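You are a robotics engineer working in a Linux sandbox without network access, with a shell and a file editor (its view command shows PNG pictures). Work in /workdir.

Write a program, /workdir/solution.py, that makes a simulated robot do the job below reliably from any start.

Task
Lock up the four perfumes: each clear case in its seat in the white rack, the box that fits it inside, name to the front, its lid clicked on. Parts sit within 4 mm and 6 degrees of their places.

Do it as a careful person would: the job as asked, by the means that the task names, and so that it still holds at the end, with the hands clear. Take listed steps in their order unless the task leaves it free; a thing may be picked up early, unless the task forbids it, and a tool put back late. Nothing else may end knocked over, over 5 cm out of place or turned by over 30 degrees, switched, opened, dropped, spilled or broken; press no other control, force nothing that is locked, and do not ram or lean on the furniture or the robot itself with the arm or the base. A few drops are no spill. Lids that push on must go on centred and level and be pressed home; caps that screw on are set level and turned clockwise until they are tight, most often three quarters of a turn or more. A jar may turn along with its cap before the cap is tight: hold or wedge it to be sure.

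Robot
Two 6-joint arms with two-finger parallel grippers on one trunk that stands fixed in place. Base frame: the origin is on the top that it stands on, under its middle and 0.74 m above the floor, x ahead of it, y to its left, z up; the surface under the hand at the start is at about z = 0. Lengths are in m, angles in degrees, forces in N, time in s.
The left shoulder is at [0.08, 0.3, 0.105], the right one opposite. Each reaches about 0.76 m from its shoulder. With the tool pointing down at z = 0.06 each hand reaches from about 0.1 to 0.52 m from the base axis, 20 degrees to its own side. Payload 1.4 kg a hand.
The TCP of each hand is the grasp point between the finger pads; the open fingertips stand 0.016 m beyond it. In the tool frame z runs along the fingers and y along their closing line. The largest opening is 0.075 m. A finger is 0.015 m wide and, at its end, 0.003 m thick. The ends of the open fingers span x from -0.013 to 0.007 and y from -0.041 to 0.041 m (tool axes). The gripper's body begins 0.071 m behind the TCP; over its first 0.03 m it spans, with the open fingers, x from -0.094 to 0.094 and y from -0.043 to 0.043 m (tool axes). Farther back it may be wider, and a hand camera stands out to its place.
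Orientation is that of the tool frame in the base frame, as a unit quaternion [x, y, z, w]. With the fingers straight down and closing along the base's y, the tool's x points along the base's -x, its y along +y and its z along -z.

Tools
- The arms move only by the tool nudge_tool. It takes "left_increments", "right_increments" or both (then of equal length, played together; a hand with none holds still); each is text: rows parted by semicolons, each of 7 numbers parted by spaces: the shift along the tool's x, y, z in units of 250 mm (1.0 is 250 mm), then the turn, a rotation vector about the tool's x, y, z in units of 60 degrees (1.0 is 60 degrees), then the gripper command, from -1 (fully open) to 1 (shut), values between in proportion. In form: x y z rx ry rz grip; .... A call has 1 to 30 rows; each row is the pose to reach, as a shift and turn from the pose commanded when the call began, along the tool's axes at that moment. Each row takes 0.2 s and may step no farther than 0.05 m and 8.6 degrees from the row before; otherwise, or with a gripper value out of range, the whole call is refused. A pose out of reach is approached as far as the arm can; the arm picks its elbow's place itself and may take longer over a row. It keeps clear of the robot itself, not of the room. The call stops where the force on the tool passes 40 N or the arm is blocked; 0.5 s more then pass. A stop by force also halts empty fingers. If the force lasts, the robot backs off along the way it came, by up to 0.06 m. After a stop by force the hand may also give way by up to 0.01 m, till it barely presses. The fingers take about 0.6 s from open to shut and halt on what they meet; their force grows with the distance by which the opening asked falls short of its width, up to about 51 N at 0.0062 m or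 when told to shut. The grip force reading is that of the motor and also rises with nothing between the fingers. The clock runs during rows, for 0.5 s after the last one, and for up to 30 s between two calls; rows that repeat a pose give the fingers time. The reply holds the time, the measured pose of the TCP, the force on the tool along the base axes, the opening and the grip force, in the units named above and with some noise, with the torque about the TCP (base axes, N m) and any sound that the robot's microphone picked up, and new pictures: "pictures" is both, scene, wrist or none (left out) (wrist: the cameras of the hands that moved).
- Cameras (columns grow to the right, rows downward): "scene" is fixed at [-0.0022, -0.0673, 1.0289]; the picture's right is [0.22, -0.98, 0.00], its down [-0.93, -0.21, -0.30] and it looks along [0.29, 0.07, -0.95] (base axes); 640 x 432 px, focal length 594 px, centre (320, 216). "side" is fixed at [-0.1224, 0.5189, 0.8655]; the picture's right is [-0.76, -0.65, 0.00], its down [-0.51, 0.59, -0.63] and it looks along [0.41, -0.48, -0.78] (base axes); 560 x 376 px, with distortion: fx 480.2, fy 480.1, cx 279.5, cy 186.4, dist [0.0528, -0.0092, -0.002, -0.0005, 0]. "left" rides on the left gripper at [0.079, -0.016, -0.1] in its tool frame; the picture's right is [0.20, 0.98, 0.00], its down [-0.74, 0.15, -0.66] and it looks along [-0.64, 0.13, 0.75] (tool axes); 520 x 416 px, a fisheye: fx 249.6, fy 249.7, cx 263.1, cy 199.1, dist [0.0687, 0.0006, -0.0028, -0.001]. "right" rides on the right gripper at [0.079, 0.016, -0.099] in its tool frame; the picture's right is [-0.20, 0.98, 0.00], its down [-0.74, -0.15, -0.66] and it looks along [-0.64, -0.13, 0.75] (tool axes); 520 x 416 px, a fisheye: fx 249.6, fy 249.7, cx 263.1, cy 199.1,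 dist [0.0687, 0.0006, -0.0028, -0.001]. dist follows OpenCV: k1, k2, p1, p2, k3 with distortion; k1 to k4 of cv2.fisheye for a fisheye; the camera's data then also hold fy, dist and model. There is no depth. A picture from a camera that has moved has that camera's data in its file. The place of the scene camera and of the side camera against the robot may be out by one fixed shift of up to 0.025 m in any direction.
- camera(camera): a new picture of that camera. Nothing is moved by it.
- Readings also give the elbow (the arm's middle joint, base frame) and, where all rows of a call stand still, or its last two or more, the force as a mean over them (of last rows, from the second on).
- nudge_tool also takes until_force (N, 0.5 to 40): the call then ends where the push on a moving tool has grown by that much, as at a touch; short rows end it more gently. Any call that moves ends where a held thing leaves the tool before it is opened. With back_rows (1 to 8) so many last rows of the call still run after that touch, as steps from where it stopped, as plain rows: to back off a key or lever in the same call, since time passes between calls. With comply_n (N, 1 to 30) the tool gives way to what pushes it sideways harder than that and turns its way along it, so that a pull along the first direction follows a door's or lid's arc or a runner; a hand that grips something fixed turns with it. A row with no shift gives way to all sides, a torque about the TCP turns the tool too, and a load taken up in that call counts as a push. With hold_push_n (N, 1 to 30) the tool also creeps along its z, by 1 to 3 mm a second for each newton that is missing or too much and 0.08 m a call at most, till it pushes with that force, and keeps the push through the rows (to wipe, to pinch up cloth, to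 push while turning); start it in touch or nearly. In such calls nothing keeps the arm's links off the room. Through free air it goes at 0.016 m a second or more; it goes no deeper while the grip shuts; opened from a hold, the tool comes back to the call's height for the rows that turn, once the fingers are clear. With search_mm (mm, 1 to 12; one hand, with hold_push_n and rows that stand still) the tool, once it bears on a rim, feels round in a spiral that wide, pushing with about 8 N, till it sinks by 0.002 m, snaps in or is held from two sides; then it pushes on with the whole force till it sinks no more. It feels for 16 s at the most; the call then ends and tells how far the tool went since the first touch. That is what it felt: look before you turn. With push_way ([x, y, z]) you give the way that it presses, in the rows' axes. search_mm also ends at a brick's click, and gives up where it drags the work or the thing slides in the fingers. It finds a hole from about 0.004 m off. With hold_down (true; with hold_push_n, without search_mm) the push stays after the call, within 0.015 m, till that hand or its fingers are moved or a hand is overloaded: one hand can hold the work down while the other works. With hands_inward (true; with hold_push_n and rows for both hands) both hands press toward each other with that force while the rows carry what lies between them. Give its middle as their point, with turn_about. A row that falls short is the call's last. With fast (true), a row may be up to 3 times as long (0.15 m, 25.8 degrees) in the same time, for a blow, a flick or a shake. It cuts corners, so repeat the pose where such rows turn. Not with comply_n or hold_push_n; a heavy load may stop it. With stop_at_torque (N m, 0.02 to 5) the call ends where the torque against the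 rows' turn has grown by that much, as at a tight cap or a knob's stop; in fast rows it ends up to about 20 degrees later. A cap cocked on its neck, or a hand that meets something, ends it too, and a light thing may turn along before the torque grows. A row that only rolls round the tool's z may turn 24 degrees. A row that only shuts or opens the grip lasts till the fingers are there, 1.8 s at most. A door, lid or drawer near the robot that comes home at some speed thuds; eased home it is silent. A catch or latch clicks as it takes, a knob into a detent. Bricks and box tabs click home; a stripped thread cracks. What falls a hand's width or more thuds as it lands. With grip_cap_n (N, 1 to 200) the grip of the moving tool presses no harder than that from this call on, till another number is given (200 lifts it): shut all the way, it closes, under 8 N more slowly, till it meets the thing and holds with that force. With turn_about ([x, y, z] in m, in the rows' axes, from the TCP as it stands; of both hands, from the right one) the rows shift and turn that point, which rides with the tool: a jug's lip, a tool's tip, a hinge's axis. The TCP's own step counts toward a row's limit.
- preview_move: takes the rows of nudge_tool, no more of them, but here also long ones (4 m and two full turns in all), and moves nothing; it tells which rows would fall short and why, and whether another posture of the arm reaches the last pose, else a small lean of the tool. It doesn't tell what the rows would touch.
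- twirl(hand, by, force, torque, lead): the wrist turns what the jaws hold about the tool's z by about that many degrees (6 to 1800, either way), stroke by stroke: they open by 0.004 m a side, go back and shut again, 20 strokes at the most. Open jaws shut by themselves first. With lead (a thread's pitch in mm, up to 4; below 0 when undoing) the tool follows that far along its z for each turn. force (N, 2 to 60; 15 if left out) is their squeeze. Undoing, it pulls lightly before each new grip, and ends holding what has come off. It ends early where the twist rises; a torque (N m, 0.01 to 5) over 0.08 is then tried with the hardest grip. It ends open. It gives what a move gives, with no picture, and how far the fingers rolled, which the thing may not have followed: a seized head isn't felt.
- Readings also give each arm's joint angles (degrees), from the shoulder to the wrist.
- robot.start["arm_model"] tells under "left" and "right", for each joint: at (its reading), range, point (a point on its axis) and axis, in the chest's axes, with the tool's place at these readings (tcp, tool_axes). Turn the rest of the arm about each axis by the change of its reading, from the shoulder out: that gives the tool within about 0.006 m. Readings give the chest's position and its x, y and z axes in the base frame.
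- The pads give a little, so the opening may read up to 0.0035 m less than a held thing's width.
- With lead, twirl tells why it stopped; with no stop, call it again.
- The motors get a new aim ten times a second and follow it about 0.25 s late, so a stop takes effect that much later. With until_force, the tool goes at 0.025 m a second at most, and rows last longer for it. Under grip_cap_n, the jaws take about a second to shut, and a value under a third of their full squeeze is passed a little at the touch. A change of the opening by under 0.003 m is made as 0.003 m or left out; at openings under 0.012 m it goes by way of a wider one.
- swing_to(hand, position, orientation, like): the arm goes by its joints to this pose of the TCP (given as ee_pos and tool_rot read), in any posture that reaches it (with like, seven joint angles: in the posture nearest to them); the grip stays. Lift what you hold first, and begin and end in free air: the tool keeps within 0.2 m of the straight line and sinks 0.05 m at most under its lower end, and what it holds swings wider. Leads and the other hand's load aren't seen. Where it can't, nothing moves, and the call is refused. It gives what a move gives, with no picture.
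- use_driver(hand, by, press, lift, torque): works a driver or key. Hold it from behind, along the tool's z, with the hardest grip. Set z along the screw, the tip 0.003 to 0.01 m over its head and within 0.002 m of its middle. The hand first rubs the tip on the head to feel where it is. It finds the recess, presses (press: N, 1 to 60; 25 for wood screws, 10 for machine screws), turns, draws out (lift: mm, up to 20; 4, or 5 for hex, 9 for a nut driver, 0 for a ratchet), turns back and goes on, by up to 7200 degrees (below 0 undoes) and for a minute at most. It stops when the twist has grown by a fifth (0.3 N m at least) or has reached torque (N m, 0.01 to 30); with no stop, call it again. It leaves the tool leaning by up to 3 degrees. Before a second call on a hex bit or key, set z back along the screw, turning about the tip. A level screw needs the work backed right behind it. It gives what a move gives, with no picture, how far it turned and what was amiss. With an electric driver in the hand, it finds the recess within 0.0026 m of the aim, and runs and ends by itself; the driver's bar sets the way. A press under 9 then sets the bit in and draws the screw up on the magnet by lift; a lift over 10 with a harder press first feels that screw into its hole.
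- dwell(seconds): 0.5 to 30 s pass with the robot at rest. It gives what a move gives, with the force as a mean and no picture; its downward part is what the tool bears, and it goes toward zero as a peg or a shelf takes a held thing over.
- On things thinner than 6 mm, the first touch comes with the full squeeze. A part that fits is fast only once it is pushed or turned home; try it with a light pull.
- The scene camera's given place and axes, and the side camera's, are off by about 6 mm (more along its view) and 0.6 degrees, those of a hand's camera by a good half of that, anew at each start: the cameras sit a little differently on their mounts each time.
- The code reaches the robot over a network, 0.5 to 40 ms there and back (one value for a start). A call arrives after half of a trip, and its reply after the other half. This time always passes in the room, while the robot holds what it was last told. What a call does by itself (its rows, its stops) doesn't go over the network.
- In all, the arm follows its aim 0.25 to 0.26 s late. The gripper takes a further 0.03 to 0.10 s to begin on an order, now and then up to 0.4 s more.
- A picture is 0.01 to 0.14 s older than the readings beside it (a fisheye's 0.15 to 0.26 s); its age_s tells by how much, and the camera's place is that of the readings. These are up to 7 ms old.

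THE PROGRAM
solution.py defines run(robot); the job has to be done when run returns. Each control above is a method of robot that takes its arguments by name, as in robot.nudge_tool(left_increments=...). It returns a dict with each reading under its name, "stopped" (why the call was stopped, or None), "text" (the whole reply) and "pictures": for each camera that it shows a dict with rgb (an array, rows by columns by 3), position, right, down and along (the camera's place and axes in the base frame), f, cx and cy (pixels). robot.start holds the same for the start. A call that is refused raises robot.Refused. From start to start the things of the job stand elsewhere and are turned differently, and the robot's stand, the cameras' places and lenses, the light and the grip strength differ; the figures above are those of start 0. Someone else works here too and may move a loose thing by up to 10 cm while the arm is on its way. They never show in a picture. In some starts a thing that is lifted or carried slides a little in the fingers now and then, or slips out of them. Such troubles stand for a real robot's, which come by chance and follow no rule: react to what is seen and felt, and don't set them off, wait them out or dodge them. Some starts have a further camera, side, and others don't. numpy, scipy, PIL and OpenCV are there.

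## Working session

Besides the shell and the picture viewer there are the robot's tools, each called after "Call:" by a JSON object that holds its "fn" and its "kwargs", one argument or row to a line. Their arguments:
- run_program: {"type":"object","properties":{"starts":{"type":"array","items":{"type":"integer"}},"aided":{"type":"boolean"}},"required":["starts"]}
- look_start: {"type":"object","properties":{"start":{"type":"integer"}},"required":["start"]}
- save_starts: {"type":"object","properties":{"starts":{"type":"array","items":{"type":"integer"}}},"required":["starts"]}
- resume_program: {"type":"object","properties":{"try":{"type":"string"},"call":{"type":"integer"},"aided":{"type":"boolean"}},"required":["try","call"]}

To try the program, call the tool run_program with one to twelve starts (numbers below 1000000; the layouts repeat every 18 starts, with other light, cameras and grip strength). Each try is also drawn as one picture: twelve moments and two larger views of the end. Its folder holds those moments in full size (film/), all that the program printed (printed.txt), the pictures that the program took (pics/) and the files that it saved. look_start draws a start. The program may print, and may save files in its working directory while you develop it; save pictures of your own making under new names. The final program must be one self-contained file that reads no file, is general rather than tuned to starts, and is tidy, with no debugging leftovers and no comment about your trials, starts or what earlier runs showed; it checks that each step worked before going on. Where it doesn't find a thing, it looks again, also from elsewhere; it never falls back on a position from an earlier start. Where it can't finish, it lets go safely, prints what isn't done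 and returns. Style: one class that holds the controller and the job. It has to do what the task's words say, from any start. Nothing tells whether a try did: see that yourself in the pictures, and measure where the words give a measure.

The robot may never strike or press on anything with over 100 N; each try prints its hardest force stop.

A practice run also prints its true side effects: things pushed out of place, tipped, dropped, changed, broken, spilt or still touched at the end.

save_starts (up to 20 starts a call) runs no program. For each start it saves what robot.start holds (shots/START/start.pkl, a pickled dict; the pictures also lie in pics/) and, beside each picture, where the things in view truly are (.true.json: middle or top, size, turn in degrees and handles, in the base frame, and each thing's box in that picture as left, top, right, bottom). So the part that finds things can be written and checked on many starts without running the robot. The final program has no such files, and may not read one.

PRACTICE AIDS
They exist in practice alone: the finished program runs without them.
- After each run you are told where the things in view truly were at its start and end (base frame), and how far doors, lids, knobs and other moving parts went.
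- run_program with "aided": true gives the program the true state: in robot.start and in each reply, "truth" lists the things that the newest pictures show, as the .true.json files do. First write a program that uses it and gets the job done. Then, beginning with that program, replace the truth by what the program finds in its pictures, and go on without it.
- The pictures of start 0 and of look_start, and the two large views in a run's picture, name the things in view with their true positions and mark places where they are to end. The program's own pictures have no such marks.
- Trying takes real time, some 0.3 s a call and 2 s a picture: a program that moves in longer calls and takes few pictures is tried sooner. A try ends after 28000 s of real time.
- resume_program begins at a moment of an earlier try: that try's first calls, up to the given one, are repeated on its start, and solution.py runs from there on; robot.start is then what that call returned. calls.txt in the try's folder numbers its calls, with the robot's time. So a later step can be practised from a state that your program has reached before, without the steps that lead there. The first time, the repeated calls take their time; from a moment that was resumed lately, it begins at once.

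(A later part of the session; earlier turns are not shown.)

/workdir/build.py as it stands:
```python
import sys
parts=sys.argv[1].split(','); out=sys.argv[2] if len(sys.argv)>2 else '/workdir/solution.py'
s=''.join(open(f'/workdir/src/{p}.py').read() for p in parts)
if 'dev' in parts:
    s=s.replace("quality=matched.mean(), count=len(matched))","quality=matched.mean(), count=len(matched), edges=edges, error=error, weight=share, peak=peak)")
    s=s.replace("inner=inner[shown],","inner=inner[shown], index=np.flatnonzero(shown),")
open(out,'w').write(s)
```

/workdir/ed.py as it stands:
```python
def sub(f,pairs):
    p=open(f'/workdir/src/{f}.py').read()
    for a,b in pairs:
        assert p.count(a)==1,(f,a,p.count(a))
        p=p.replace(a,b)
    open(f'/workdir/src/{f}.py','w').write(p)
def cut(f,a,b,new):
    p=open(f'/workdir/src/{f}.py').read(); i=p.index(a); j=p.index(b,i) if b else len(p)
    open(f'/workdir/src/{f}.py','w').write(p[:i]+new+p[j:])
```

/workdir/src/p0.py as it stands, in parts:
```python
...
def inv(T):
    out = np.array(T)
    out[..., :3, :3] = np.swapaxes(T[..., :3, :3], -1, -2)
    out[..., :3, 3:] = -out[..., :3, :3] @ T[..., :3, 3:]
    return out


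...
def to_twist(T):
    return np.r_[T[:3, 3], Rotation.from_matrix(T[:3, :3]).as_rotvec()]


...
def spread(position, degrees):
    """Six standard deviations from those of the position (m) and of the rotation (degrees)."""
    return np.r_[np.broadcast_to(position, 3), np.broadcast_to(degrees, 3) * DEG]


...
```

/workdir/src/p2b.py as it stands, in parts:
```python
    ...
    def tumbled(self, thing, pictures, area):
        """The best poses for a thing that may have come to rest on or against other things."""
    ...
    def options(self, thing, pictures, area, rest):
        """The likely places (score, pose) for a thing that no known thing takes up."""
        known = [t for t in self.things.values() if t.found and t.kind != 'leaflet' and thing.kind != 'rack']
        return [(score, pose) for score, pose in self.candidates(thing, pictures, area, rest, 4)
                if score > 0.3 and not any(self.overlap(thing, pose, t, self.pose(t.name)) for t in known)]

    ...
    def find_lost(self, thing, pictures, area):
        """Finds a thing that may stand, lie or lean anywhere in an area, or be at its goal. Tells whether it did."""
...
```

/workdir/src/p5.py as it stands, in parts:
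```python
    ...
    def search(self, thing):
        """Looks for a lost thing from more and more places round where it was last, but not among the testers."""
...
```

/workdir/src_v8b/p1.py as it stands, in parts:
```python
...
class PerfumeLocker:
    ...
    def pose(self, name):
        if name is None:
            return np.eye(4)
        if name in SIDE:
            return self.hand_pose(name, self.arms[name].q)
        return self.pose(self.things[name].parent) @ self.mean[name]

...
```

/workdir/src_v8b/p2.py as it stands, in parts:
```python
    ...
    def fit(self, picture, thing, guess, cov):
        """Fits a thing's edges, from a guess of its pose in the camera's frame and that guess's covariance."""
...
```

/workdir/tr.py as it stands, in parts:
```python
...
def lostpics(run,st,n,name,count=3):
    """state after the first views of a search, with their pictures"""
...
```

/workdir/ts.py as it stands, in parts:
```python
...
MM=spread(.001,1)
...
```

```bash
cd /workdir && python3 - <<'EOF'
from ed import sub
sub('p5',[("""            other = self.things[name]
            if other.parent is None and other.setbacks < 2 and fit is not None and fit.count >= 50 and fit.quality < 0.3:
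""","""            other, enough = self.things[name], 150 if name == 'rack' else 50
            if other.parent is None and other.setbacks < 2 and fit is not None and fit.count >= enough and fit.quality < 0.3:
""")])
sub('p2b',[("""            options += [(pose, spread(0.004, 4), 'askew') for pose in self.tumbled(thing, pictures, area)]
""","""            options += [(pose, spread(0.004, 4), 'askew') for pose in self.tumbled(thing, pictures, area)]
        else:
            options.append((self.pose(thing.name), spread(0.003, 2), 'flat'))
""")])
EOF
python3 build.py rec,p0,p1,p2,p2b,p3,p4,p5,dev,dev2
cat > t88.py <<'EOF'
# which fits came near to a false alarm / trouble: summary of all troubles in recent dev runs
import glob,re,collections
c=collections.Counter(); n=0
for f in sorted(glob.glob('runs/0[34][0-9]_start*/dbg.txt')):
    if '042_start530' in f: continue
    n+=1
    for l in open(f):
        m=re.search(r"TROUBLE (\w+ )?(\w*) Trouble\('(.*)'\)",l)
        if m: c[m.group(2),re.sub(r'the \w+ (case|box|lid)',r'the \1',m.group(3))[:50]]+=1
print(n); [print(v,k) for k,v in c.most_common()]
EOF
python3 t88.py; for s in 540; do grep -B4 -A14 "TROUBLE" runs/042_start$s/dbg.txt | grep -v "moved F\|view" | sed -E 's/  +/ /g; s/\[ /[/g' | cut -c1-150 | head -34; done
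```

```text
61
32 ('box', 'it is out of reach')
13 ('case', 'it is not where it should be')
8 ('lid', 'it is not where it should be')
6 ('case', 'it has slid in the fingers')
5 ('lid', 'it has slid in the fingers')
4 ('box', 'it has slid in the fingers')
3 ('case', 'it slipped out of the fingers')
2 ('case', 'the case has been moved')
1 ('box', 'the fingers do not pass')
1 ('box', 'it slipped out of the fingers')
1 ('box', 'the lid has been moved')
1 ('box', 'the rack has been moved')
[276 637s] pic 69 r rack:90/85 slc:70/41 *sll:100/104 d[1. 1. -0.6 0.3 0.1 -0.3]
[278 642s] grip 48.8 f30.2 centre -0.4
[280 643s] pic 70 r rack:88/69 slc:76/25 *sll:84/53 d[0.8 0.1 1.7 0.2 -0.3 -0.1]
[283 651s] pic 71 r rack:69/26! slc:80/60 *sll:64/50! d[-0. 0. 0. 0. 0. 0.] EST[1.6 -2.6 42.3] TRUE[0.6 -2.9 42. ] y0 t4/0
[283 651s] TROUBLE slim lid Trouble('it is not where it should be')
[283 651s] REPLAN slim lid right w49 t35 half0 at [390.3 107.4 135.8] up1.0 stand [230. 100.] up1
[286 661s] pic 72 r rack:89/99 slc:95/41 *sll:100/51 d[0.1 -0.1 -0.1 -0. -0. -0.2]
[289 667s] PLAN slim lid left w49 t25 half0 at [230. 100. 0.] up1.0 
[293 681s] pic 73 l rack:98/112 slc:31/29! *sll:12/104! d[0.7 -0.4 -0.1 0.3 -0.1 -0.1]
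[293 681s] TROUBLE slim lid Trouble('it is not where it should be')
[293 681s] SEARCH slim lid [230. 100. 0.]
[302 702s] pic 76 l *sll:79/104 d[1.3 1.8 0.4 -0. 0. -0.8]
[302 702s] pic 76 r *sll:100/89 d[0.3 -1.1 -0.5 -0.1 0. -0. ]
[302 702s] pic 76 r *sll:100/104 d[-0.6 0.9 0.4 0. -0. 0.3]
[302 702s] FOUND slim lid [189.2 144.6 14.5] up1.0 done False TRUE [0.186, 0.148, 0.015] 0
[302 702s] PLAN slim lid left w49 t25 half0 at [189.2 144.6 0. ] up1.0 
[306 718s] pic 77 l rack:96/132 slc:25/27! *sll:94/104 d[0.2 0. 0.2 0.4 -0.1 0.3]
[308 723s] grip 48.8 f31.5 centre 0.5
[310 724s] pic 78 l rack:95/141 slc:69/13! *sll:100/51 d[-0.1 0. 0.4 -0.4 -0.2 0.1]
[313 735s] pic 79 l *sll:100/51 d[0.1 -0. 0. -0.1 -0. 0. ] EST[3.2 -3.3 36.7] TRUE[2.7 -3.5 36. ] y0 t5/0
[314 735s] pic 80 r rack:88/225 slc:56/66! *sll:50/46! d[-0.3 0.9 0.2 -0.1 -0.2 0. ] EST[3.4 -3.4 36.7] TRUE[2.7 -3.5 36. ] y0 t5/0
```

```bash
cd /workdir && export OMP_NUM_THREADS=1 OPENBLAS_NUM_THREADS=1; grep -l "it is out of reach" runs/0[34]*/dbg.txt; python3 - <<'EOF'
from tr import *
P,pics=lostpics(43,544,227,'rack'); t=P.things['rack']; before=P.pose('rack'); x,y=before[:2,3]
print(P.find_lost(t,pics,(x-.15,x+.15,y-.15,y+.15)), to_twist(inv(before)@P.pose('rack'))/MM)
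EOF
```

```text
runs/030_start412/dbg.txt
True [ 1.1  0.1  0.   0.   0.  -0. ]
```

Call:
{"fn": "run_program", "kwargs": {
  "starts": [553,554,555,556,557,558,559,560,561,562,563,564],
  "aided": true
}}

```text
start 553: the program ran to its end; ended at 819 s after 353 calls; force stops 0; side effects: none; picture: runs/044_start553/film.png
truly, at the start (base frame, m): perfume rack middle [0.378, -0.048, 0.011], turned -92.0 degrees; tall security case middle [0.346, 0.288, 0.054], turned -102.0 degrees; perfume box middle [0.44, -0.286, 0.059], turned -121.0 degrees; slim security case middle [0.478, 0.215, 0.046], turned -129.0 degrees; perfume box middle [0.228, -0.359, 0.051], turned -107.0 degrees; broad security case middle [0.458, 0.333, 0.038], turned -73.0 degrees; perfume box middle [0.366, -0.319, 0.043], turned -80.0 degrees; squat security case middle [0.359, 0.191, 0.03], turned -95.0 degrees; perfume box middle [0.536, -0.34, 0.035], turned -97.0 degrees; tall case lid middle [0.285, -0.075, 0.015], turned -84.0 degrees; slim case lid middle [0.274, 0.058, 0.015], turned -95.0 degrees; broad case lid middle [0.265, -0.209, 0.015], turned -98.0 degrees; squat case lid middle [0.194, 0.066, 0.015], turned 90.0 degrees; buff tester bottle middle [0.43, 0.44, 0.037], turned -99.0 degrees; bottle pump middle [0.33, 0.453, 0.052], turned -90.0 degrees; pump holder middle [0.33, 0.485, 0.028], turned -90.0 degrees
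truly, at the end (base frame, m): perfume rack middle [0.378, -0.048, 0.011], turned -92.0 degrees; tall security case middle [0.384, 0.095, 0.062], turned -93.0 degrees; perfume box middle [0.383, 0.096, 0.071], turned -93.0 degrees; slim security case middle [0.381, 0.018, 0.054], turned 88.0 degrees; perfume box middle [0.379, 0.016, 0.063], turned -93.0 degrees; broad security case middle [0.377, -0.072, 0.046], turned 87.0 degrees; perfume box middle [0.376, -0.073, 0.055], turned -93.0 degrees; squat security case middle [0.372, -0.173, 0.038], turned -92.0 degrees; perfume box middle [0.373, -0.173, 0.047], turned -92.0 degrees; tall case lid middle [0.384, 0.095, 0.124], turned -94.0 degrees; slim case lid middle [0.381, 0.018, 0.108], turned -93.0 degrees; broad case lid middle [0.377, -0.072, 0.092], turned -92.0 degrees; squat case lid middle [0.372, -0.173, 0.076], turned 87.0 degrees; bottle pump middle [0.33, 0.453, 0.052], turned -90.0 degrees; bottle pump middle [0.33, 0.517, 0.052], turned -90.0 degrees; pump holder middle [0.33, 0.485, 0.028], turned -90.0 degrees
T 333 squat lid it has slid in the fingers
calls 353 pics 90 sim 819 real 845 cpu 63

start 554: the program ran to its end; ended at 960 s after 405 calls; force stops 0; side effects: none; picture: runs/044_start554/film.png
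truly, at the start (base frame, m): perfume rack middle [0.379, -0.002, 0.011], turned -81.0 degrees; tall security case middle [0.212, 0.29, 0.054], turned -49.0 degrees; perfume box middle [0.379, -0.243, 0.059], turned -100.0 degrees; slim security case middle [0.387, 0.253, 0.046], turned -117.0 degrees; perfume box middle [0.255, -0.328, 0.051], turned 131.0 degrees; broad security case middle [0.358, 0.354, 0.038], turned -30.0 degrees; perfume box middle [0.261, -0.239, 0.043], turned -88.0 degrees; squat security case middle [0.307, 0.247, 0.03], turned -102.0 degrees; perfume box middle [0.463, -0.307, 0.035], turned -126.0 degrees; tall case lid middle [0.213, -0.093, 0.015], turned -95.0 degrees; slim case lid middle [0.262, 0.026, 0.015], turned -71.0 degrees; broad case lid middle [0.127, -0.07, 0.015], turned -71.0 degrees; squat case lid middle [0.185, 0.179, 0.015], turned -65.0 degrees; buff tester bottle middle [0.38, 0.49, 0.037], turned -99.0 degrees; bottle pump middle [0.28, 0.503, 0.052], turned -90.0 degrees; swab pot middle [0.445, 0.53, 0.039], turned 90.0 degrees
truly, at the end (base frame, m): perfume rack middle [0.379, -0.002, 0.011], turned -81.0 degrees; tall security case middle [0.356, 0.139, 0.062], turned -82.0 degrees; perfume box middle [0.355, 0.14, 0.071], turned -82.0 degrees; slim security case middle [0.368, 0.064, 0.054], turned 99.0 degrees; perfume box middle [0.366, 0.065, 0.063], turned -81.0 degrees; broad security case middle [0.382, -0.025, 0.046], turned -81.0 degrees; perfume box middle [0.381, -0.025, 0.055], turned -81.0 degrees; squat security case middle [0.398, -0.125, 0.038], turned 98.0 degrees; perfume box middle [0.399, -0.126, 0.047], turned -82.0 degrees; tall case lid middle [0.356, 0.139, 0.124], turned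 -83.0 degrees; slim case lid middle [0.368, 0.064, 0.108], turned -82.0 degrees; broad case lid middle [0.382, -0.025, 0.092], turned -81.0 degrees; squat case lid middle [0.398, -0.125, 0.076], turned -82.0 degrees; bottle pump middle [0.28, 0.503, 0.052], turned -90.0 degrees; bottle pump middle [0.28, 0.567, 0.052], turned -90.0 degrees; pump holder middle [0.28, 0.535, 0.028], turned -90.0 degrees
T 165 slim box it slipped out of the fingers
T 205 slim box it slipped out of the fingers
calls 405 pics 98 sim 960 real 971 cpu 73

start 555: the program ran to its end; ended at 892 s after 385 calls; force stops 0; side effects: none; picture: runs/044_start555/film.png
truly, at the start (base frame, m): perfume rack middle [0.401, 0.054, 0.011], turned -100.0 degrees; tall security case middle [0.348, 0.396, 0.054], turned -82.0 degrees; perfume box middle [0.435, -0.234, 0.059], turned -113.0 degrees; slim security case middle [0.436, 0.286, 0.046], turned -150.0 degrees; perfume box middle [0.259, -0.326, 0.051], turned 137.0 degrees; broad security case middle [0.449, 0.382, 0.038], turned 117.0 degrees; perfume box middle [0.3, -0.184, 0.043], turned -91.0 degrees; squat security case middle [0.335, 0.3, 0.03], turned -95.0 degrees; perfume box middle [0.556, -0.315, 0.035], turned 15.0 degrees; tall case lid middle [0.286, 0.013, 0.015], turned 178.0 degrees; slim case lid middle [0.273, 0.108, 0.015], turned -88.0 degrees; broad case lid middle [0.202, -0.054, 0.015], turned -71.0 degrees; squat case lid middle [0.216, 0.204, 0.015], turned -103.0 degrees; buff tester bottle middle [0.43, 0.54, 0.037], turned -99.0 degrees; bottle pump middle [0.33, 0.553, 0.052], turned -90.0 degrees; swab pot middle [0.495, 0.58, 0.039], turned 90.0 degrees
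truly, at the end (base frame, m): perfume rack middle [0.401, 0.054, 0.011], turned -100.0 degrees; tall security case middle [0.424, 0.194, 0.062], turned -100.0 degrees; perfume box middle [0.423, 0.195, 0.071], turned -100.0 degrees; slim security case middle [0.411, 0.118, 0.054], turned 80.0 degrees; perfume box middle [0.41, 0.12, 0.063], turned -100.0 degrees; broad security case middle [0.397, 0.03, 0.046], turned 80.0 degrees; perfume box middle [0.397, 0.03, 0.055], turned -99.0 degrees; squat security case middle [0.38, -0.07, 0.038], turned 81.0 degrees; perfume box middle [0.379, -0.07, 0.047], turned -99.0 degrees; tall case lid middle [0.424, 0.194, 0.124], turned -100.0 degrees; slim case lid middle [0.411, 0.118, 0.108], turned -99.0 degrees; broad case lid middle [0.397, 0.03, 0.092], turned -99.0 degrees; squat case lid middle [0.38, -0.07, 0.076], turned -99.0 degrees; pump holder middle [0.33, 0.585, 0.028], turned -90.0 degrees; buff tester bottle middle [0.43, 0.54, 0.037], turned -99.0 degrees
T 86 slim case it has slid in the fingers
T 148 tall box it has slid in the fingers
calls 385 pics 97 sim 892 real 963 cpu 64

start 556: the program ran to its end; ended at 847 s after 363 calls; force stops 0; side effects: none; picture: runs/044_start556/film.png
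truly, at the start (base frame, m): perfume rack middle [0.411, -0.091, 0.011], turned -90.0 degrees; tall security case middle [0.344, 0.251, 0.054], turned -115.0 degrees; perfume box middle [0.475, -0.335, 0.059], turned 83.0 degrees; slim security case middle [0.449, 0.15, 0.046], turned -110.0 degrees; perfume box middle [0.209, -0.421, 0.051], turned -114.0 degrees; broad security case middle [0.418, 0.262, 0.038], turned -94.0 degrees; perfume box middle [0.334, -0.329, 0.043], turned -67.0 degrees; squat security case middle [0.352, 0.149, 0.03], turned -92.0 degrees; perfume box middle [0.554, -0.357, 0.035], turned -114.0 degrees; tall case lid middle [0.256, -0.145, 0.015], turned -148.0 degrees; slim case lid middle [0.295, -0.038, 0.015], turned -90.0 degrees; broad case lid middle [0.264, -0.286, 0.015], turned -92.0 degrees; squat case lid middle [0.185, -0.042, 0.015], turned -78.0 degrees; buff tester bottle middle [0.43, 0.39, 0.037], turned -99.0 degrees; bottle pump middle [0.33, 0.403, 0.052], turned -90.0 degrees; pump holder middle [0.33, 0.435, 0.028], turned -90.0 degrees
truly, at the end (base frame, m): perfume rack middle [0.411, -0.091, 0.011], turned -90.0 degrees; tall security case middle [0.411, 0.05, 0.062], turned -90.0 degrees; perfume box middle [0.409, 0.049, 0.071], turned -90.0 degrees; slim security case middle [0.411, -0.025, 0.054], turned -90.0 degrees; perfume box middle [0.41, -0.024, 0.063], turned -90.0 degrees; broad security case middle [0.411, -0.115, 0.046], turned -90.0 degrees; perfume box middle [0.409, -0.116, 0.055], turned -90.0 degrees; squat security case middle [0.412, -0.216, 0.038], turned -90.0 degrees; perfume box middle [0.411, -0.215, 0.047], turned -90.0 degrees; tall case lid middle [0.411, 0.05, 0.124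], turned -89.0 degrees; slim case lid middle [0.411, -0.025, 0.108], turned -90.0 degrees; broad case lid middle [0.411, -0.115, 0.092], turned -89.0 degrees; squat case lid middle [0.412, -0.216, 0.076], turned -89.0 degrees; bottle pump middle [0.33, 0.403, 0.052], turned -90.0 degrees; bottle pump middle [0.33, 0.467, 0.052], turned -90.0 degrees; pump holder middle [0.33, 0.435, 0.028], turned -90.0 degrees
T 342 squat lid it has slid in the fingers
calls 363 pics 90 sim 847 real 919 cpu 62

start 557: the program ran to its end; ended at 1103 s after 470 calls; force stops 0; side effects: none; picture: runs/044_start557/film.png
truly, at the start (base frame, m): perfume rack middle [0.419, -0.048, 0.011], turned -94.0 degrees; tall security case middle [0.262, 0.27, 0.054], turned -77.0 degrees; perfume box middle [0.415, -0.286, 0.059], turned 157.0 degrees; slim security case middle [0.454, 0.189, 0.046], turned 129.0 degrees; perfume box middle [0.252, -0.287, 0.051], turned 160.0 degrees; broad security case middle [0.573, 0.275, 0.038], turned -73.0 degrees; perfume box middle [0.322, -0.278, 0.043], turned -81.0 degrees; squat security case middle [0.333, 0.208, 0.03], turned -89.0 degrees; perfume box middle [0.443, -0.383, 0.035], turned -72.0 degrees; tall case lid middle [0.282, -0.15, 0.015], turned -166.0 degrees; slim case lid middle [0.263, -0.038, 0.015], turned -72.0 degrees; broad case lid middle [0.183, -0.16, 0.015], turned -94.0 degrees; squat case lid middle [0.211, 0.109, 0.015], turned -63.0 degrees; buff tester bottle middle [0.43, 0.44, 0.037], turned -99.0 degrees; bottle pump middle [0.33, 0.453, 0.052], turned -90.0 degrees; pump holder middle [0.33, 0.485, 0.028], turned -90.0 degrees
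truly, at the end (base frame, m): perfume rack middle [0.419, -0.048, 0.011], turned -94.0 degrees; tall security case middle [0.429, 0.094, 0.062], turned -94.0 degrees; perfume box middle [0.428, 0.095, 0.071], turned -94.0 degrees; slim security case middle [0.423, 0.018, 0.054], turned 86.0 degrees; perfume box middle [0.422, 0.02, 0.063], turned -94.0 degrees; broad security case middle [0.417, -0.07, 0.046], turned -94.0 degrees; perfume box middle [0.416, -0.071, 0.055], turned -94.0 degrees; squat security case middle [0.409, -0.171, 0.038], turned -94.0 degrees; perfume box middle [0.407, -0.172, 0.047], turned -95.0 degrees; tall case lid middle [0.429, 0.094, 0.124], turned -95.0 degrees; slim case lid middle [0.423, 0.018, 0.108], turned -93.0 degrees; broad case lid middle [0.417, -0.07, 0.092], turned -94.0 degrees; squat case lid middle [0.409, -0.171, 0.076], turned -94.0 degrees; bottle pump middle [0.33, 0.453, 0.052], turned -90.0 degrees; bottle pump middle [0.33, 0.517, 0.052], turned -90.0 degrees; pump holder middle [0.33, 0.485, 0.028], turned -90.0 degrees
T 367 slim lid it is not where it should be
calls 470 pics 114 sim 1103 real 1188 cpu 83

start 558: the program ran to its end; ended at 812 s after 347 calls; force stops 0; side effects: none; picture: runs/044_start558/film.png
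truly, at the start (base frame, m): perfume rack middle [0.378, 0.047, 0.011], turned -101.0 degrees; tall security case middle [0.288, 0.419, 0.054], turned 110.0 degrees; perfume box middle [0.446, -0.171, 0.059], turned -89.0 degrees; slim security case middle [0.433, 0.321, 0.046], turned -64.0 degrees; perfume box middle [0.235, -0.284, 0.051], turned -92.0 degrees; broad security case middle [0.387, 0.428, 0.038], turned 127.0 degrees; perfume box middle [0.299, -0.204, 0.043], turned -117.0 degrees; squat security case middle [0.301, 0.297, 0.03], turned -81.0 degrees; perfume box middle [0.485, -0.266, 0.035], turned -111.0 degrees; tall case lid middle [0.257, -0.033, 0.015], turned -81.0 degrees; slim case lid middle [0.206, 0.164, 0.015], turned -86.0 degrees; broad case lid middle [0.125, -0.11, 0.015], turned -76.0 degrees; squat case lid middle [0.103, 0.087, 0.015], turned -78.0 degrees; buff tester bottle middle [0.38, 0.54, 0.037], turned -99.0 degrees; bottle pump middle [0.28, 0.553, 0.052], turned -90.0 degrees; perfume rack leaflet middle [0.579, 0.06, 0.133], turned -90.0 degrees
truly, at the end (base frame, m): perfume rack middle [0.378, 0.047, 0.011], turned -101.0 degrees; tall security case middle [0.404, 0.187, 0.062], turned 79.0 degrees; perfume box middle [0.403, 0.189, 0.071], turned -101.0 degrees; slim security case middle [0.39, 0.112, 0.054], turned -101.0 degrees; perfume box middle [0.388, 0.112, 0.063], turned -101.0 degrees; broad security case middle [0.373, 0.023, 0.046], turned 79.0 degrees; perfume box middle [0.373, 0.022, 0.055], turned -101.0 degrees; squat security case middle [0.354, -0.076, 0.038], turned 79.0 degrees; perfume box middle [0.354, -0.076, 0.047], turned -101.0 degrees; tall case lid middle [0.404, 0.187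, 0.124], turned -102.0 degrees; slim case lid middle [0.39, 0.112, 0.108], turned -101.0 degrees; broad case lid middle [0.373, 0.023, 0.092], turned -101.0 degrees; squat case lid middle [0.354, -0.076, 0.076], turned -101.0 degrees; bottle pump middle [0.28, 0.553, 0.052], turned -90.0 degrees; buff tester bottle middle [0.38, 0.54, 0.037], turned -99.0 degrees; pump holder middle [0.28, 0.585, 0.028], turned -90.0 degrees
calls 347 pics 85 sim 812 real 869 cpu 60

start 559: the program ran to its end; ended at 921 s after 386 calls; force stops 0; side effects: none; picture: runs/044_start559/film.png
truly, at the start (base frame, m): perfume rack middle [0.422, -0.052, 0.011], turned -89.0 degrees; tall security case middle [0.24, 0.304, 0.054], turned -62.0 degrees; perfume box middle [0.417, -0.301, 0.059], turned -99.0 degrees; slim security case middle [0.424, 0.177, 0.046], turned 25.0 degrees; perfume box middle [0.373, -0.405, 0.051], turned -174.0 degrees; broad security case middle [0.339, 0.285, 0.038], turned -172.0 degrees; perfume box middle [0.349, -0.294, 0.043], turned -109.0 degrees; squat security case middle [0.344, 0.203, 0.03], turned -90.0 degrees; perfume box middle [0.489, -0.411, 0.035], turned -125.0 degrees; tall case lid middle [0.29, -0.114, 0.015], turned -116.0 degrees; slim case lid middle [0.256, 0.009, 0.015], turned -130.0 degrees; broad case lid middle [0.166, -0.142, 0.015], turned 43.0 degrees; squat case lid middle [0.145, 0.069, 0.015], turned 66.0 degrees; buff tester bottle middle [0.43, 0.44, 0.037], turned -99.0 degrees; bottle pump middle [0.33, 0.453, 0.052], turned -90.0 degrees; pump holder middle [0.33, 0.485, 0.028], turned -90.0 degrees
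truly, at the end (base frame, m): perfume rack middle [0.422, -0.052, 0.011], turned -89.0 degrees; tall security case middle [0.418, 0.09, 0.062], turned -88.0 degrees; perfume box middle [0.416, 0.091, 0.071], turned -88.0 degrees; slim security case middle [0.42, 0.014, 0.054], turned -88.0 degrees; perfume box middle [0.42, 0.015, 0.063], turned -88.0 degrees; broad security case middle [0.422, -0.074, 0.046], turned 91.0 degrees; perfume box middle [0.421, -0.075, 0.055], turned -89.0 degrees; squat security case middle [0.424, -0.177, 0.038], turned 91.0 degrees; perfume box middle [0.423, -0.178, 0.047], turned -89.0 degrees; tall case lid middle [0.418, 0.09, 0.124], turned -88.0 degrees; slim case lid middle [0.42, 0.014, 0.108], turned -88.0 degrees; broad case lid middle [0.422, -0.074, 0.092], turned -88.0 degrees; squat case lid middle [0.424, -0.177, 0.076], turned 91.0 degrees; bottle pump middle [0.33, 0.453, 0.052], turned -90.0 degrees; bottle pump middle [0.33, 0.517, 0.052], turned -90.0 degrees; pump holder middle [0.33, 0.485, 0.028], turned -90.0 degrees
T 33 squat case it is not where it should be
T 70 squat case the tall case has been moved
T 76 squat case no place to look from
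T 79 squat case no place to look from
T 80 squat case no place to look from
T 81 squat case no place to look from
calls 386 pics 100 sim 921 real 976 cpu 69

start 560: the program ran to its end; ended at 805 s after 345 calls; force stops 0; side effects: none; picture: runs/044_start560/film.png
truly, at the start (base frame, m): perfume rack middle [0.412, -0.052, 0.011], turned -89.0 degrees; tall security case middle [0.339, 0.332, 0.054], turned -86.0 degrees; perfume box middle [0.489, -0.3, 0.059], turned 157.0 degrees; slim security case middle [0.429, 0.212, 0.046], turned 107.0 degrees; perfume box middle [0.283, -0.367, 0.051], turned -62.0 degrees; broad security case middle [0.478, 0.301, 0.038], turned -98.0 degrees; perfume box middle [0.361, -0.295, 0.043], turned 75.0 degrees; squat security case middle [0.354, 0.2, 0.03], turned -95.0 degrees; perfume box middle [0.363, -0.434, 0.035], turned -124.0 degrees; tall case lid middle [0.229, -0.102, 0.015], turned -95.0 degrees; slim case lid middle [0.271, 0.066, 0.015], turned -123.0 degrees; broad case lid middle [0.303, -0.197, 0.015], turned -122.0 degrees; squat case lid middle [0.246, 0.177, 0.015], turned 62.0 degrees; buff tester bottle middle [0.43, 0.44, 0.037], turned -99.0 degrees; bottle pump middle [0.33, 0.453, 0.052], turned -90.0 degrees; pump holder middle [0.33, 0.485, 0.028], turned -90.0 degrees
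truly, at the end (base frame, m): perfume rack middle [0.412, -0.052, 0.011], turned -89.0 degrees; tall security case middle [0.41, 0.089, 0.062], turned -90.0 degrees; perfume box middle [0.41, 0.089, 0.071], turned -90.0 degrees; slim security case middle [0.412, 0.013, 0.054], turned 91.0 degrees; perfume box middle [0.413, 0.014, 0.063], turned -89.0 degrees; broad security case middle [0.412, -0.075, 0.046], turned 91.0 degrees; perfume box middle [0.413, -0.077, 0.055], turned -89.0 degrees; squat security case middle [0.413, -0.178, 0.038], turned -89.0 degrees; perfume box middle [0.413, -0.179, 0.047], turned -90.0 degrees; tall case lid middle [0.41, 0.089, 0.124], turned -90.0 degrees; slim case lid middle [0.412, 0.013, 0.108], turned -88.0 degrees; broad case lid middle [0.412, -0.075, 0.092], turned -89.0 degrees; squat case lid middle [0.413, -0.178, 0.076], turned 91.0 degrees; bottle pump middle [0.33, 0.453, 0.052], turned -90.0 degrees; bottle pump middle [0.33, 0.517, 0.052], turned -90.0 degrees; pump holder middle [0.33, 0.485, 0.028], turned -90.0 degrees
calls 345 pics 87 sim 805 real 845 cpu 58

start 561: the program ran to its end; ended at 834 s after 366 calls; force stops 0; side effects: none; picture: runs/044_start561/film.png
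truly, at the start (base frame, m): perfume rack middle [0.41, 0.005, 0.011], turned -81.0 degrees; tall security case middle [0.22, 0.275, 0.054], turned -69.0 degrees; perfume box middle [0.534, -0.23, 0.059], turned -81.0 degrees; slim security case middle [0.476, 0.251, 0.046], turned -59.0 degrees; perfume box middle [0.375, -0.31, 0.051], turned -69.0 degrees; broad security case middle [0.456, 0.343, 0.038], turned -55.0 degrees; perfume box middle [0.342, -0.229, 0.043], turned -66.0 degrees; squat security case middle [0.361, 0.253, 0.03], turned -83.0 degrees; perfume box middle [0.477, -0.232, 0.035], turned -83.0 degrees; tall case lid middle [0.285, -0.107, 0.015], turned -91.0 degrees; slim case lid middle [0.281, -0.001, 0.015], turned -124.0 degrees; broad case lid middle [0.145, -0.019, 0.015], turned -56.0 degrees; squat case lid middle [0.206, 0.165, 0.015], turned -76.0 degrees; buff tester bottle middle [0.43, 0.49, 0.037], turned -99.0 degrees; bottle pump middle [0.33, 0.503, 0.052], turned -90.0 degrees; pump holder middle [0.33, 0.535, 0.028], turned -90.0 degrees
truly, at the end (base frame, m): perfume rack middle [0.41, 0.005, 0.011], turned -81.0 degrees; tall security case middle [0.387, 0.147, 0.062], turned -81.0 degrees; perfume box middle [0.386, 0.148, 0.071], turned -80.0 degrees; slim security case middle [0.401, 0.07, 0.054], turned -81.0 degrees; perfume box middle [0.402, 0.069, 0.063], turned -81.0 degrees; broad security case middle [0.414, -0.017, 0.046], turned -81.0 degrees; perfume box middle [0.413, -0.018, 0.055], turned -80.0 degrees; squat security case middle [0.43, -0.118, 0.038], turned 99.0 degrees; perfume box middle [0.429, -0.118, 0.047], turned -82.0 degrees; tall case lid middle [0.387, 0.147, 0.124], turned -81.0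 degrees; slim case lid middle [0.401, 0.07, 0.108], turned 98.0 degrees; broad case lid middle [0.414, -0.017, 0.092], turned -81.0 degrees; squat case lid middle [0.43, -0.118, 0.076], turned -81.0 degrees; bottle pump middle [0.33, 0.503, 0.052], turned -90.0 degrees; bottle pump middle [0.33, 0.567, 0.052], turned -90.0 degrees; pump holder middle [0.33, 0.535, 0.028], turned -90.0 degrees
T 33 squat case it is not where it should be
calls 366 pics 96 sim 834 real 883 cpu 68

start 562: the program ran to its end; ended at 836 s after 360 calls; force stops 0; side effects: none; picture: runs/044_start562/film.png
truly, at the start (base frame, m): perfume rack middle [0.393, -0.001, 0.011], turned -92.0 degrees; tall security case middle [0.268, 0.252, 0.054], turned 96.0 degrees; perfume box middle [0.485, -0.225, 0.059], turned -79.0 degrees; slim security case middle [0.441, 0.237, 0.046], turned -93.0 degrees; perfume box middle [0.273, -0.347, 0.051], turned 4.0 degrees; broad security case middle [0.427, 0.368, 0.038], turned -88.0 degrees; perfume box middle [0.315, -0.263, 0.043], turned -68.0 degrees; squat security case middle [0.363, 0.255, 0.03], turned -106.0 degrees; perfume box middle [0.525, -0.346, 0.035], turned -66.0 degrees; tall case lid middle [0.279, -0.033, 0.015], turned -87.0 degrees; slim case lid middle [0.286, 0.056, 0.015], turned -100.0 degrees; broad case lid middle [0.175, -0.006, 0.015], turned -60.0 degrees; squat case lid middle [0.25, 0.159, 0.015], turned -73.0 degrees; buff tester bottle middle [0.43, 0.49, 0.037], turned -99.0 degrees; bottle pump middle [0.33, 0.503, 0.052], turned -90.0 degrees; pump holder middle [0.33, 0.535, 0.028], turned -90.0 degrees
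truly, at the end (base frame, m): perfume rack middle [0.393, -0.001, 0.011], turned -92.0 degrees; tall security case middle [0.397, 0.141, 0.062], turned 88.0 degrees; perfume box middle [0.396, 0.143, 0.071], turned -92.0 degrees; slim security case middle [0.394, 0.065, 0.054], turned -91.0 degrees; perfume box middle [0.393, 0.066, 0.063], turned -92.0 degrees; broad security case middle [0.392, -0.024, 0.046], turned 89.0 degrees; perfume box middle [0.393, -0.025, 0.055], turned -92.0 degrees; squat security case middle [0.389, -0.126, 0.038], turned 89.0 degrees; perfume box middle [0.389, -0.126, 0.047], turned -91.0 degrees; tall case lid middle [0.397, 0.141, 0.124], turned -93.0 degrees; slim case lid middle [0.394, 0.065, 0.108], turned -91.0 degrees; broad case lid middle [0.392, -0.024, 0.092], turned -92.0 degrees; squat case lid middle [0.389, -0.126, 0.076], turned -91.0 degrees; bottle pump middle [0.33, 0.503, 0.052], turned -90.0 degrees; bottle pump middle [0.33, 0.567, 0.052], turned -90.0 degrees; pump holder middle [0.33, 0.535, 0.028], turned -90.0 degrees
calls 360 pics 89 sim 836 real 856 cpu 60

start 563: the program ran to its end; ended at 842 s after 358 calls; force stops 0; side effects: none; picture: runs/044_start563/film.png
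truly, at the start (base frame, m): perfume rack middle [0.375, 0.032, 0.011], turned -87.0 degrees; tall security case middle [0.265, 0.336, 0.054], turned -90.0 degrees; perfume box middle [0.424, -0.184, 0.059], turned -93.0 degrees; slim security case middle [0.5, 0.324, 0.046], turned -101.0 degrees; perfume box middle [0.245, -0.203, 0.051], turned -94.0 degrees; broad security case middle [0.308, 0.438, 0.038], turned -99.0 degrees; perfume box middle [0.337, -0.225, 0.043], turned -44.0 degrees; squat security case middle [0.363, 0.278, 0.03], turned -98.0 degrees; perfume box middle [0.577, -0.221, 0.035], turned 21.0 degrees; tall case lid middle [0.268, 0.008, 0.015], turned -89.0 degrees; slim case lid middle [0.228, 0.081, 0.015], turned 12.0 degrees; broad case lid middle [0.23, -0.078, 0.015], turned -115.0 degrees; squat case lid middle [0.201, 0.206, 0.015], turned -89.0 degrees; buff tester bottle middle [0.43, 0.54, 0.037], turned -99.0 degrees; bottle pump middle [0.33, 0.553, 0.052], turned -90.0 degrees; perfume rack leaflet middle [0.61, 0.061, 0.133], turned -93.0 degrees
truly, at the end (base frame, m): perfume rack middle [0.375, 0.032, 0.011], turned -87.0 degrees; tall security case middle [0.368, 0.175, 0.062], turned -87.0 degrees; perfume box middle [0.366, 0.174, 0.071], turned -87.0 degrees; slim security case middle [0.372, 0.097, 0.054], turned -88.0 degrees; perfume box middle [0.372, 0.099, 0.063], turned -88.0 degrees; broad security case middle [0.376, 0.009, 0.046], turned 93.0 degrees; perfume box middle [0.375, 0.009, 0.055], turned -87.0 degrees; squat security case middle [0.379, -0.091, 0.038], turned 92.0 degrees; perfume box middle [0.378, -0.09, 0.047], turned -88.0 degrees; tall case lid middle [0.368, 0.175, 0.124], turned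 -88.0 degrees; slim case lid middle [0.372, 0.097, 0.108], turned -88.0 degrees; broad case lid middle [0.376, 0.009, 0.092], turned -87.0 degrees; squat case lid middle [0.379, -0.091, 0.076], turned -87.0 degrees; bottle pump middle [0.33, 0.553, 0.052], turned -90.0 degrees; pump holder middle [0.33, 0.585, 0.028], turned -90.0 degrees; bottle pump middle [0.33, 0.617, 0.052], turned -90.0 degrees
calls 358 pics 86 sim 842 real 911 cpu 60

start 564: the program ran to its end; ended at 846 s after 368 calls; force stops 0; side effects: none; picture: runs/044_start564/film.png
truly, at the start (base frame, m): perfume rack middle [0.394, 0.021, 0.011], turned -89.0 degrees; tall security case middle [0.255, 0.348, 0.054], turned 57.0 degrees; perfume box middle [0.492, -0.213, 0.059], turned -32.0 degrees; slim security case middle [0.419, 0.252, 0.046], turned -92.0 degrees; perfume box middle [0.374, -0.333, 0.051], turned 15.0 degrees; broad security case middle [0.52, 0.377, 0.038], turned -117.0 degrees; perfume box middle [0.253, -0.26, 0.043], turned -52.0 degrees; squat security case middle [0.329, 0.261, 0.03], turned -156.0 degrees; perfume box middle [0.56, -0.341, 0.035], turned -73.0 degrees; tall case lid middle [0.256, -0.07, 0.015], turned -85.0 degrees; slim case lid middle [0.285, 0.02, 0.015], turned -121.0 degrees; broad case lid middle [0.269, -0.162, 0.015], turned 6.0 degrees; squat case lid middle [0.276, 0.152, 0.015], turned -135.0 degrees; buff tester bottle middle [0.43, 0.49, 0.037], turned -99.0 degrees; bottle pump middle [0.33, 0.503, 0.052], turned -90.0 degrees; pump holder middle [0.33, 0.535, 0.028], turned -90.0 degrees
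truly, at the end (base frame, m): perfume rack middle [0.394, 0.021, 0.011], turned -89.0 degrees; tall security case middle [0.39, 0.164, 0.062], turned 91.0 degrees; perfume box middle [0.389, 0.165, 0.071], turned -89.0 degrees; slim security case middle [0.392, 0.087, 0.054], turned -89.0 degrees; perfume box middle [0.39, 0.088, 0.063], turned -89.0 degrees; broad security case middle [0.394, -0.002, 0.046], turned 92.0 degrees; perfume box middle [0.393, -0.002, 0.055], turned -88.0 degrees; squat security case middle [0.396, -0.104, 0.038], turned 92.0 degrees; perfume box middle [0.396, -0.104, 0.047], turned -88.0 degrees; tall case lid middle [0.39, 0.164, 0.124], turned -89.0 degrees; slim case lid middle [0.392, 0.087, 0.108], turned -88.0 degrees; broad case lid middle [0.394, -0.002, 0.092], turned 92.0 degrees; squat case lid middle [0.396, -0.104, 0.076], turned -87.0 degrees; bottle pump middle [0.33, 0.503, 0.052], turned -90.0 degrees; bottle pump middle [0.33, 0.567, 0.052], turned -90.0 degrees; pump holder middle [0.33, 0.535, 0.028], turned -90.0 degrees
calls 368 pics 90 sim 846 real 894 cpu 62
```

```bash
cd /workdir && ls && wc -l src/*
```

```text
ak.py
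ba.py
build.py
chk.py
dbg.sh
e50.py
ed.py
ex1.py
ex2.py
faces.pkl
final_v1.py
final_v2.py
final_v3.py
fit4.pkl
fit4b0.pkl
fit4b1.pkl
kin.py
pics
plan.txt
probe.py
racks.pkl
rec.py
resume.txt
rp.py
runs
shots
solution.py
src
src_v1
src_v2
src_v3
src_v4
src_v5
src_v6
src_v7
src_v8
src_v8b
start0
surv
t1.py
t10.py
t11.py
t12.py
t13.py
t14.py
t15.py
t16.py
t17.py
t18.py
t19.py
t2.py
t20.py
t21.py
t22.py
t23.py
t24.py
t25.py
t26.py
t27.py
t28.py
t29.py
t3.py
t30.py
t31.py
t32.py
t33.py
t34.py
t35.py
t36.py
t37.py
t38.py
t39.py
t4.py
t40.py
t41.py
t42.py
t43.py
t44.py
t5.py
t50.py
t51.py
t52.py
t53.py
t54.py
t55.py
t56.py
t57.py
t6.py
t60.py
t61.py
t62.py
t63.py
t64.py
t65.py
t66.py
t67.py
t68.py
t69.py
t7.py
t70.py
t71.py
t72.py
t73.py
t74.py
t75.py
t76.py
t77.py
t78.py
t79.py
t8.py
t80.py
t81.py
t82.py
t83.py
t84.py
t85.py
t86.py
t87.py
t88.py
t9.py
tc.py
td.py
te.py
tk.py
tk_drop.txt
tk_move.txt
tools_a.py
tp.py
tq.py
tr.py
ts.py
ts2.py
ts3.py
tt.py
tu.py
tv.py
v
vis0.py
    17 src/dev.py
    89 src/dev2.py
    21 src/dev3.py
     7 src/dev4.py
    21 src/ex3.py
    46 src/ex4.py
    34 src/ex5.py
    19 src/ex6.py
   181 src/p0.py
   178 src/p1.py
   256 src/p2.py
   331 src/p2b.py
   338 src/p3.py
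   145 src/p4.py
   397 src/p5.py
   182 src/p5x.py
    18 src/rec.py
  2280 total
```

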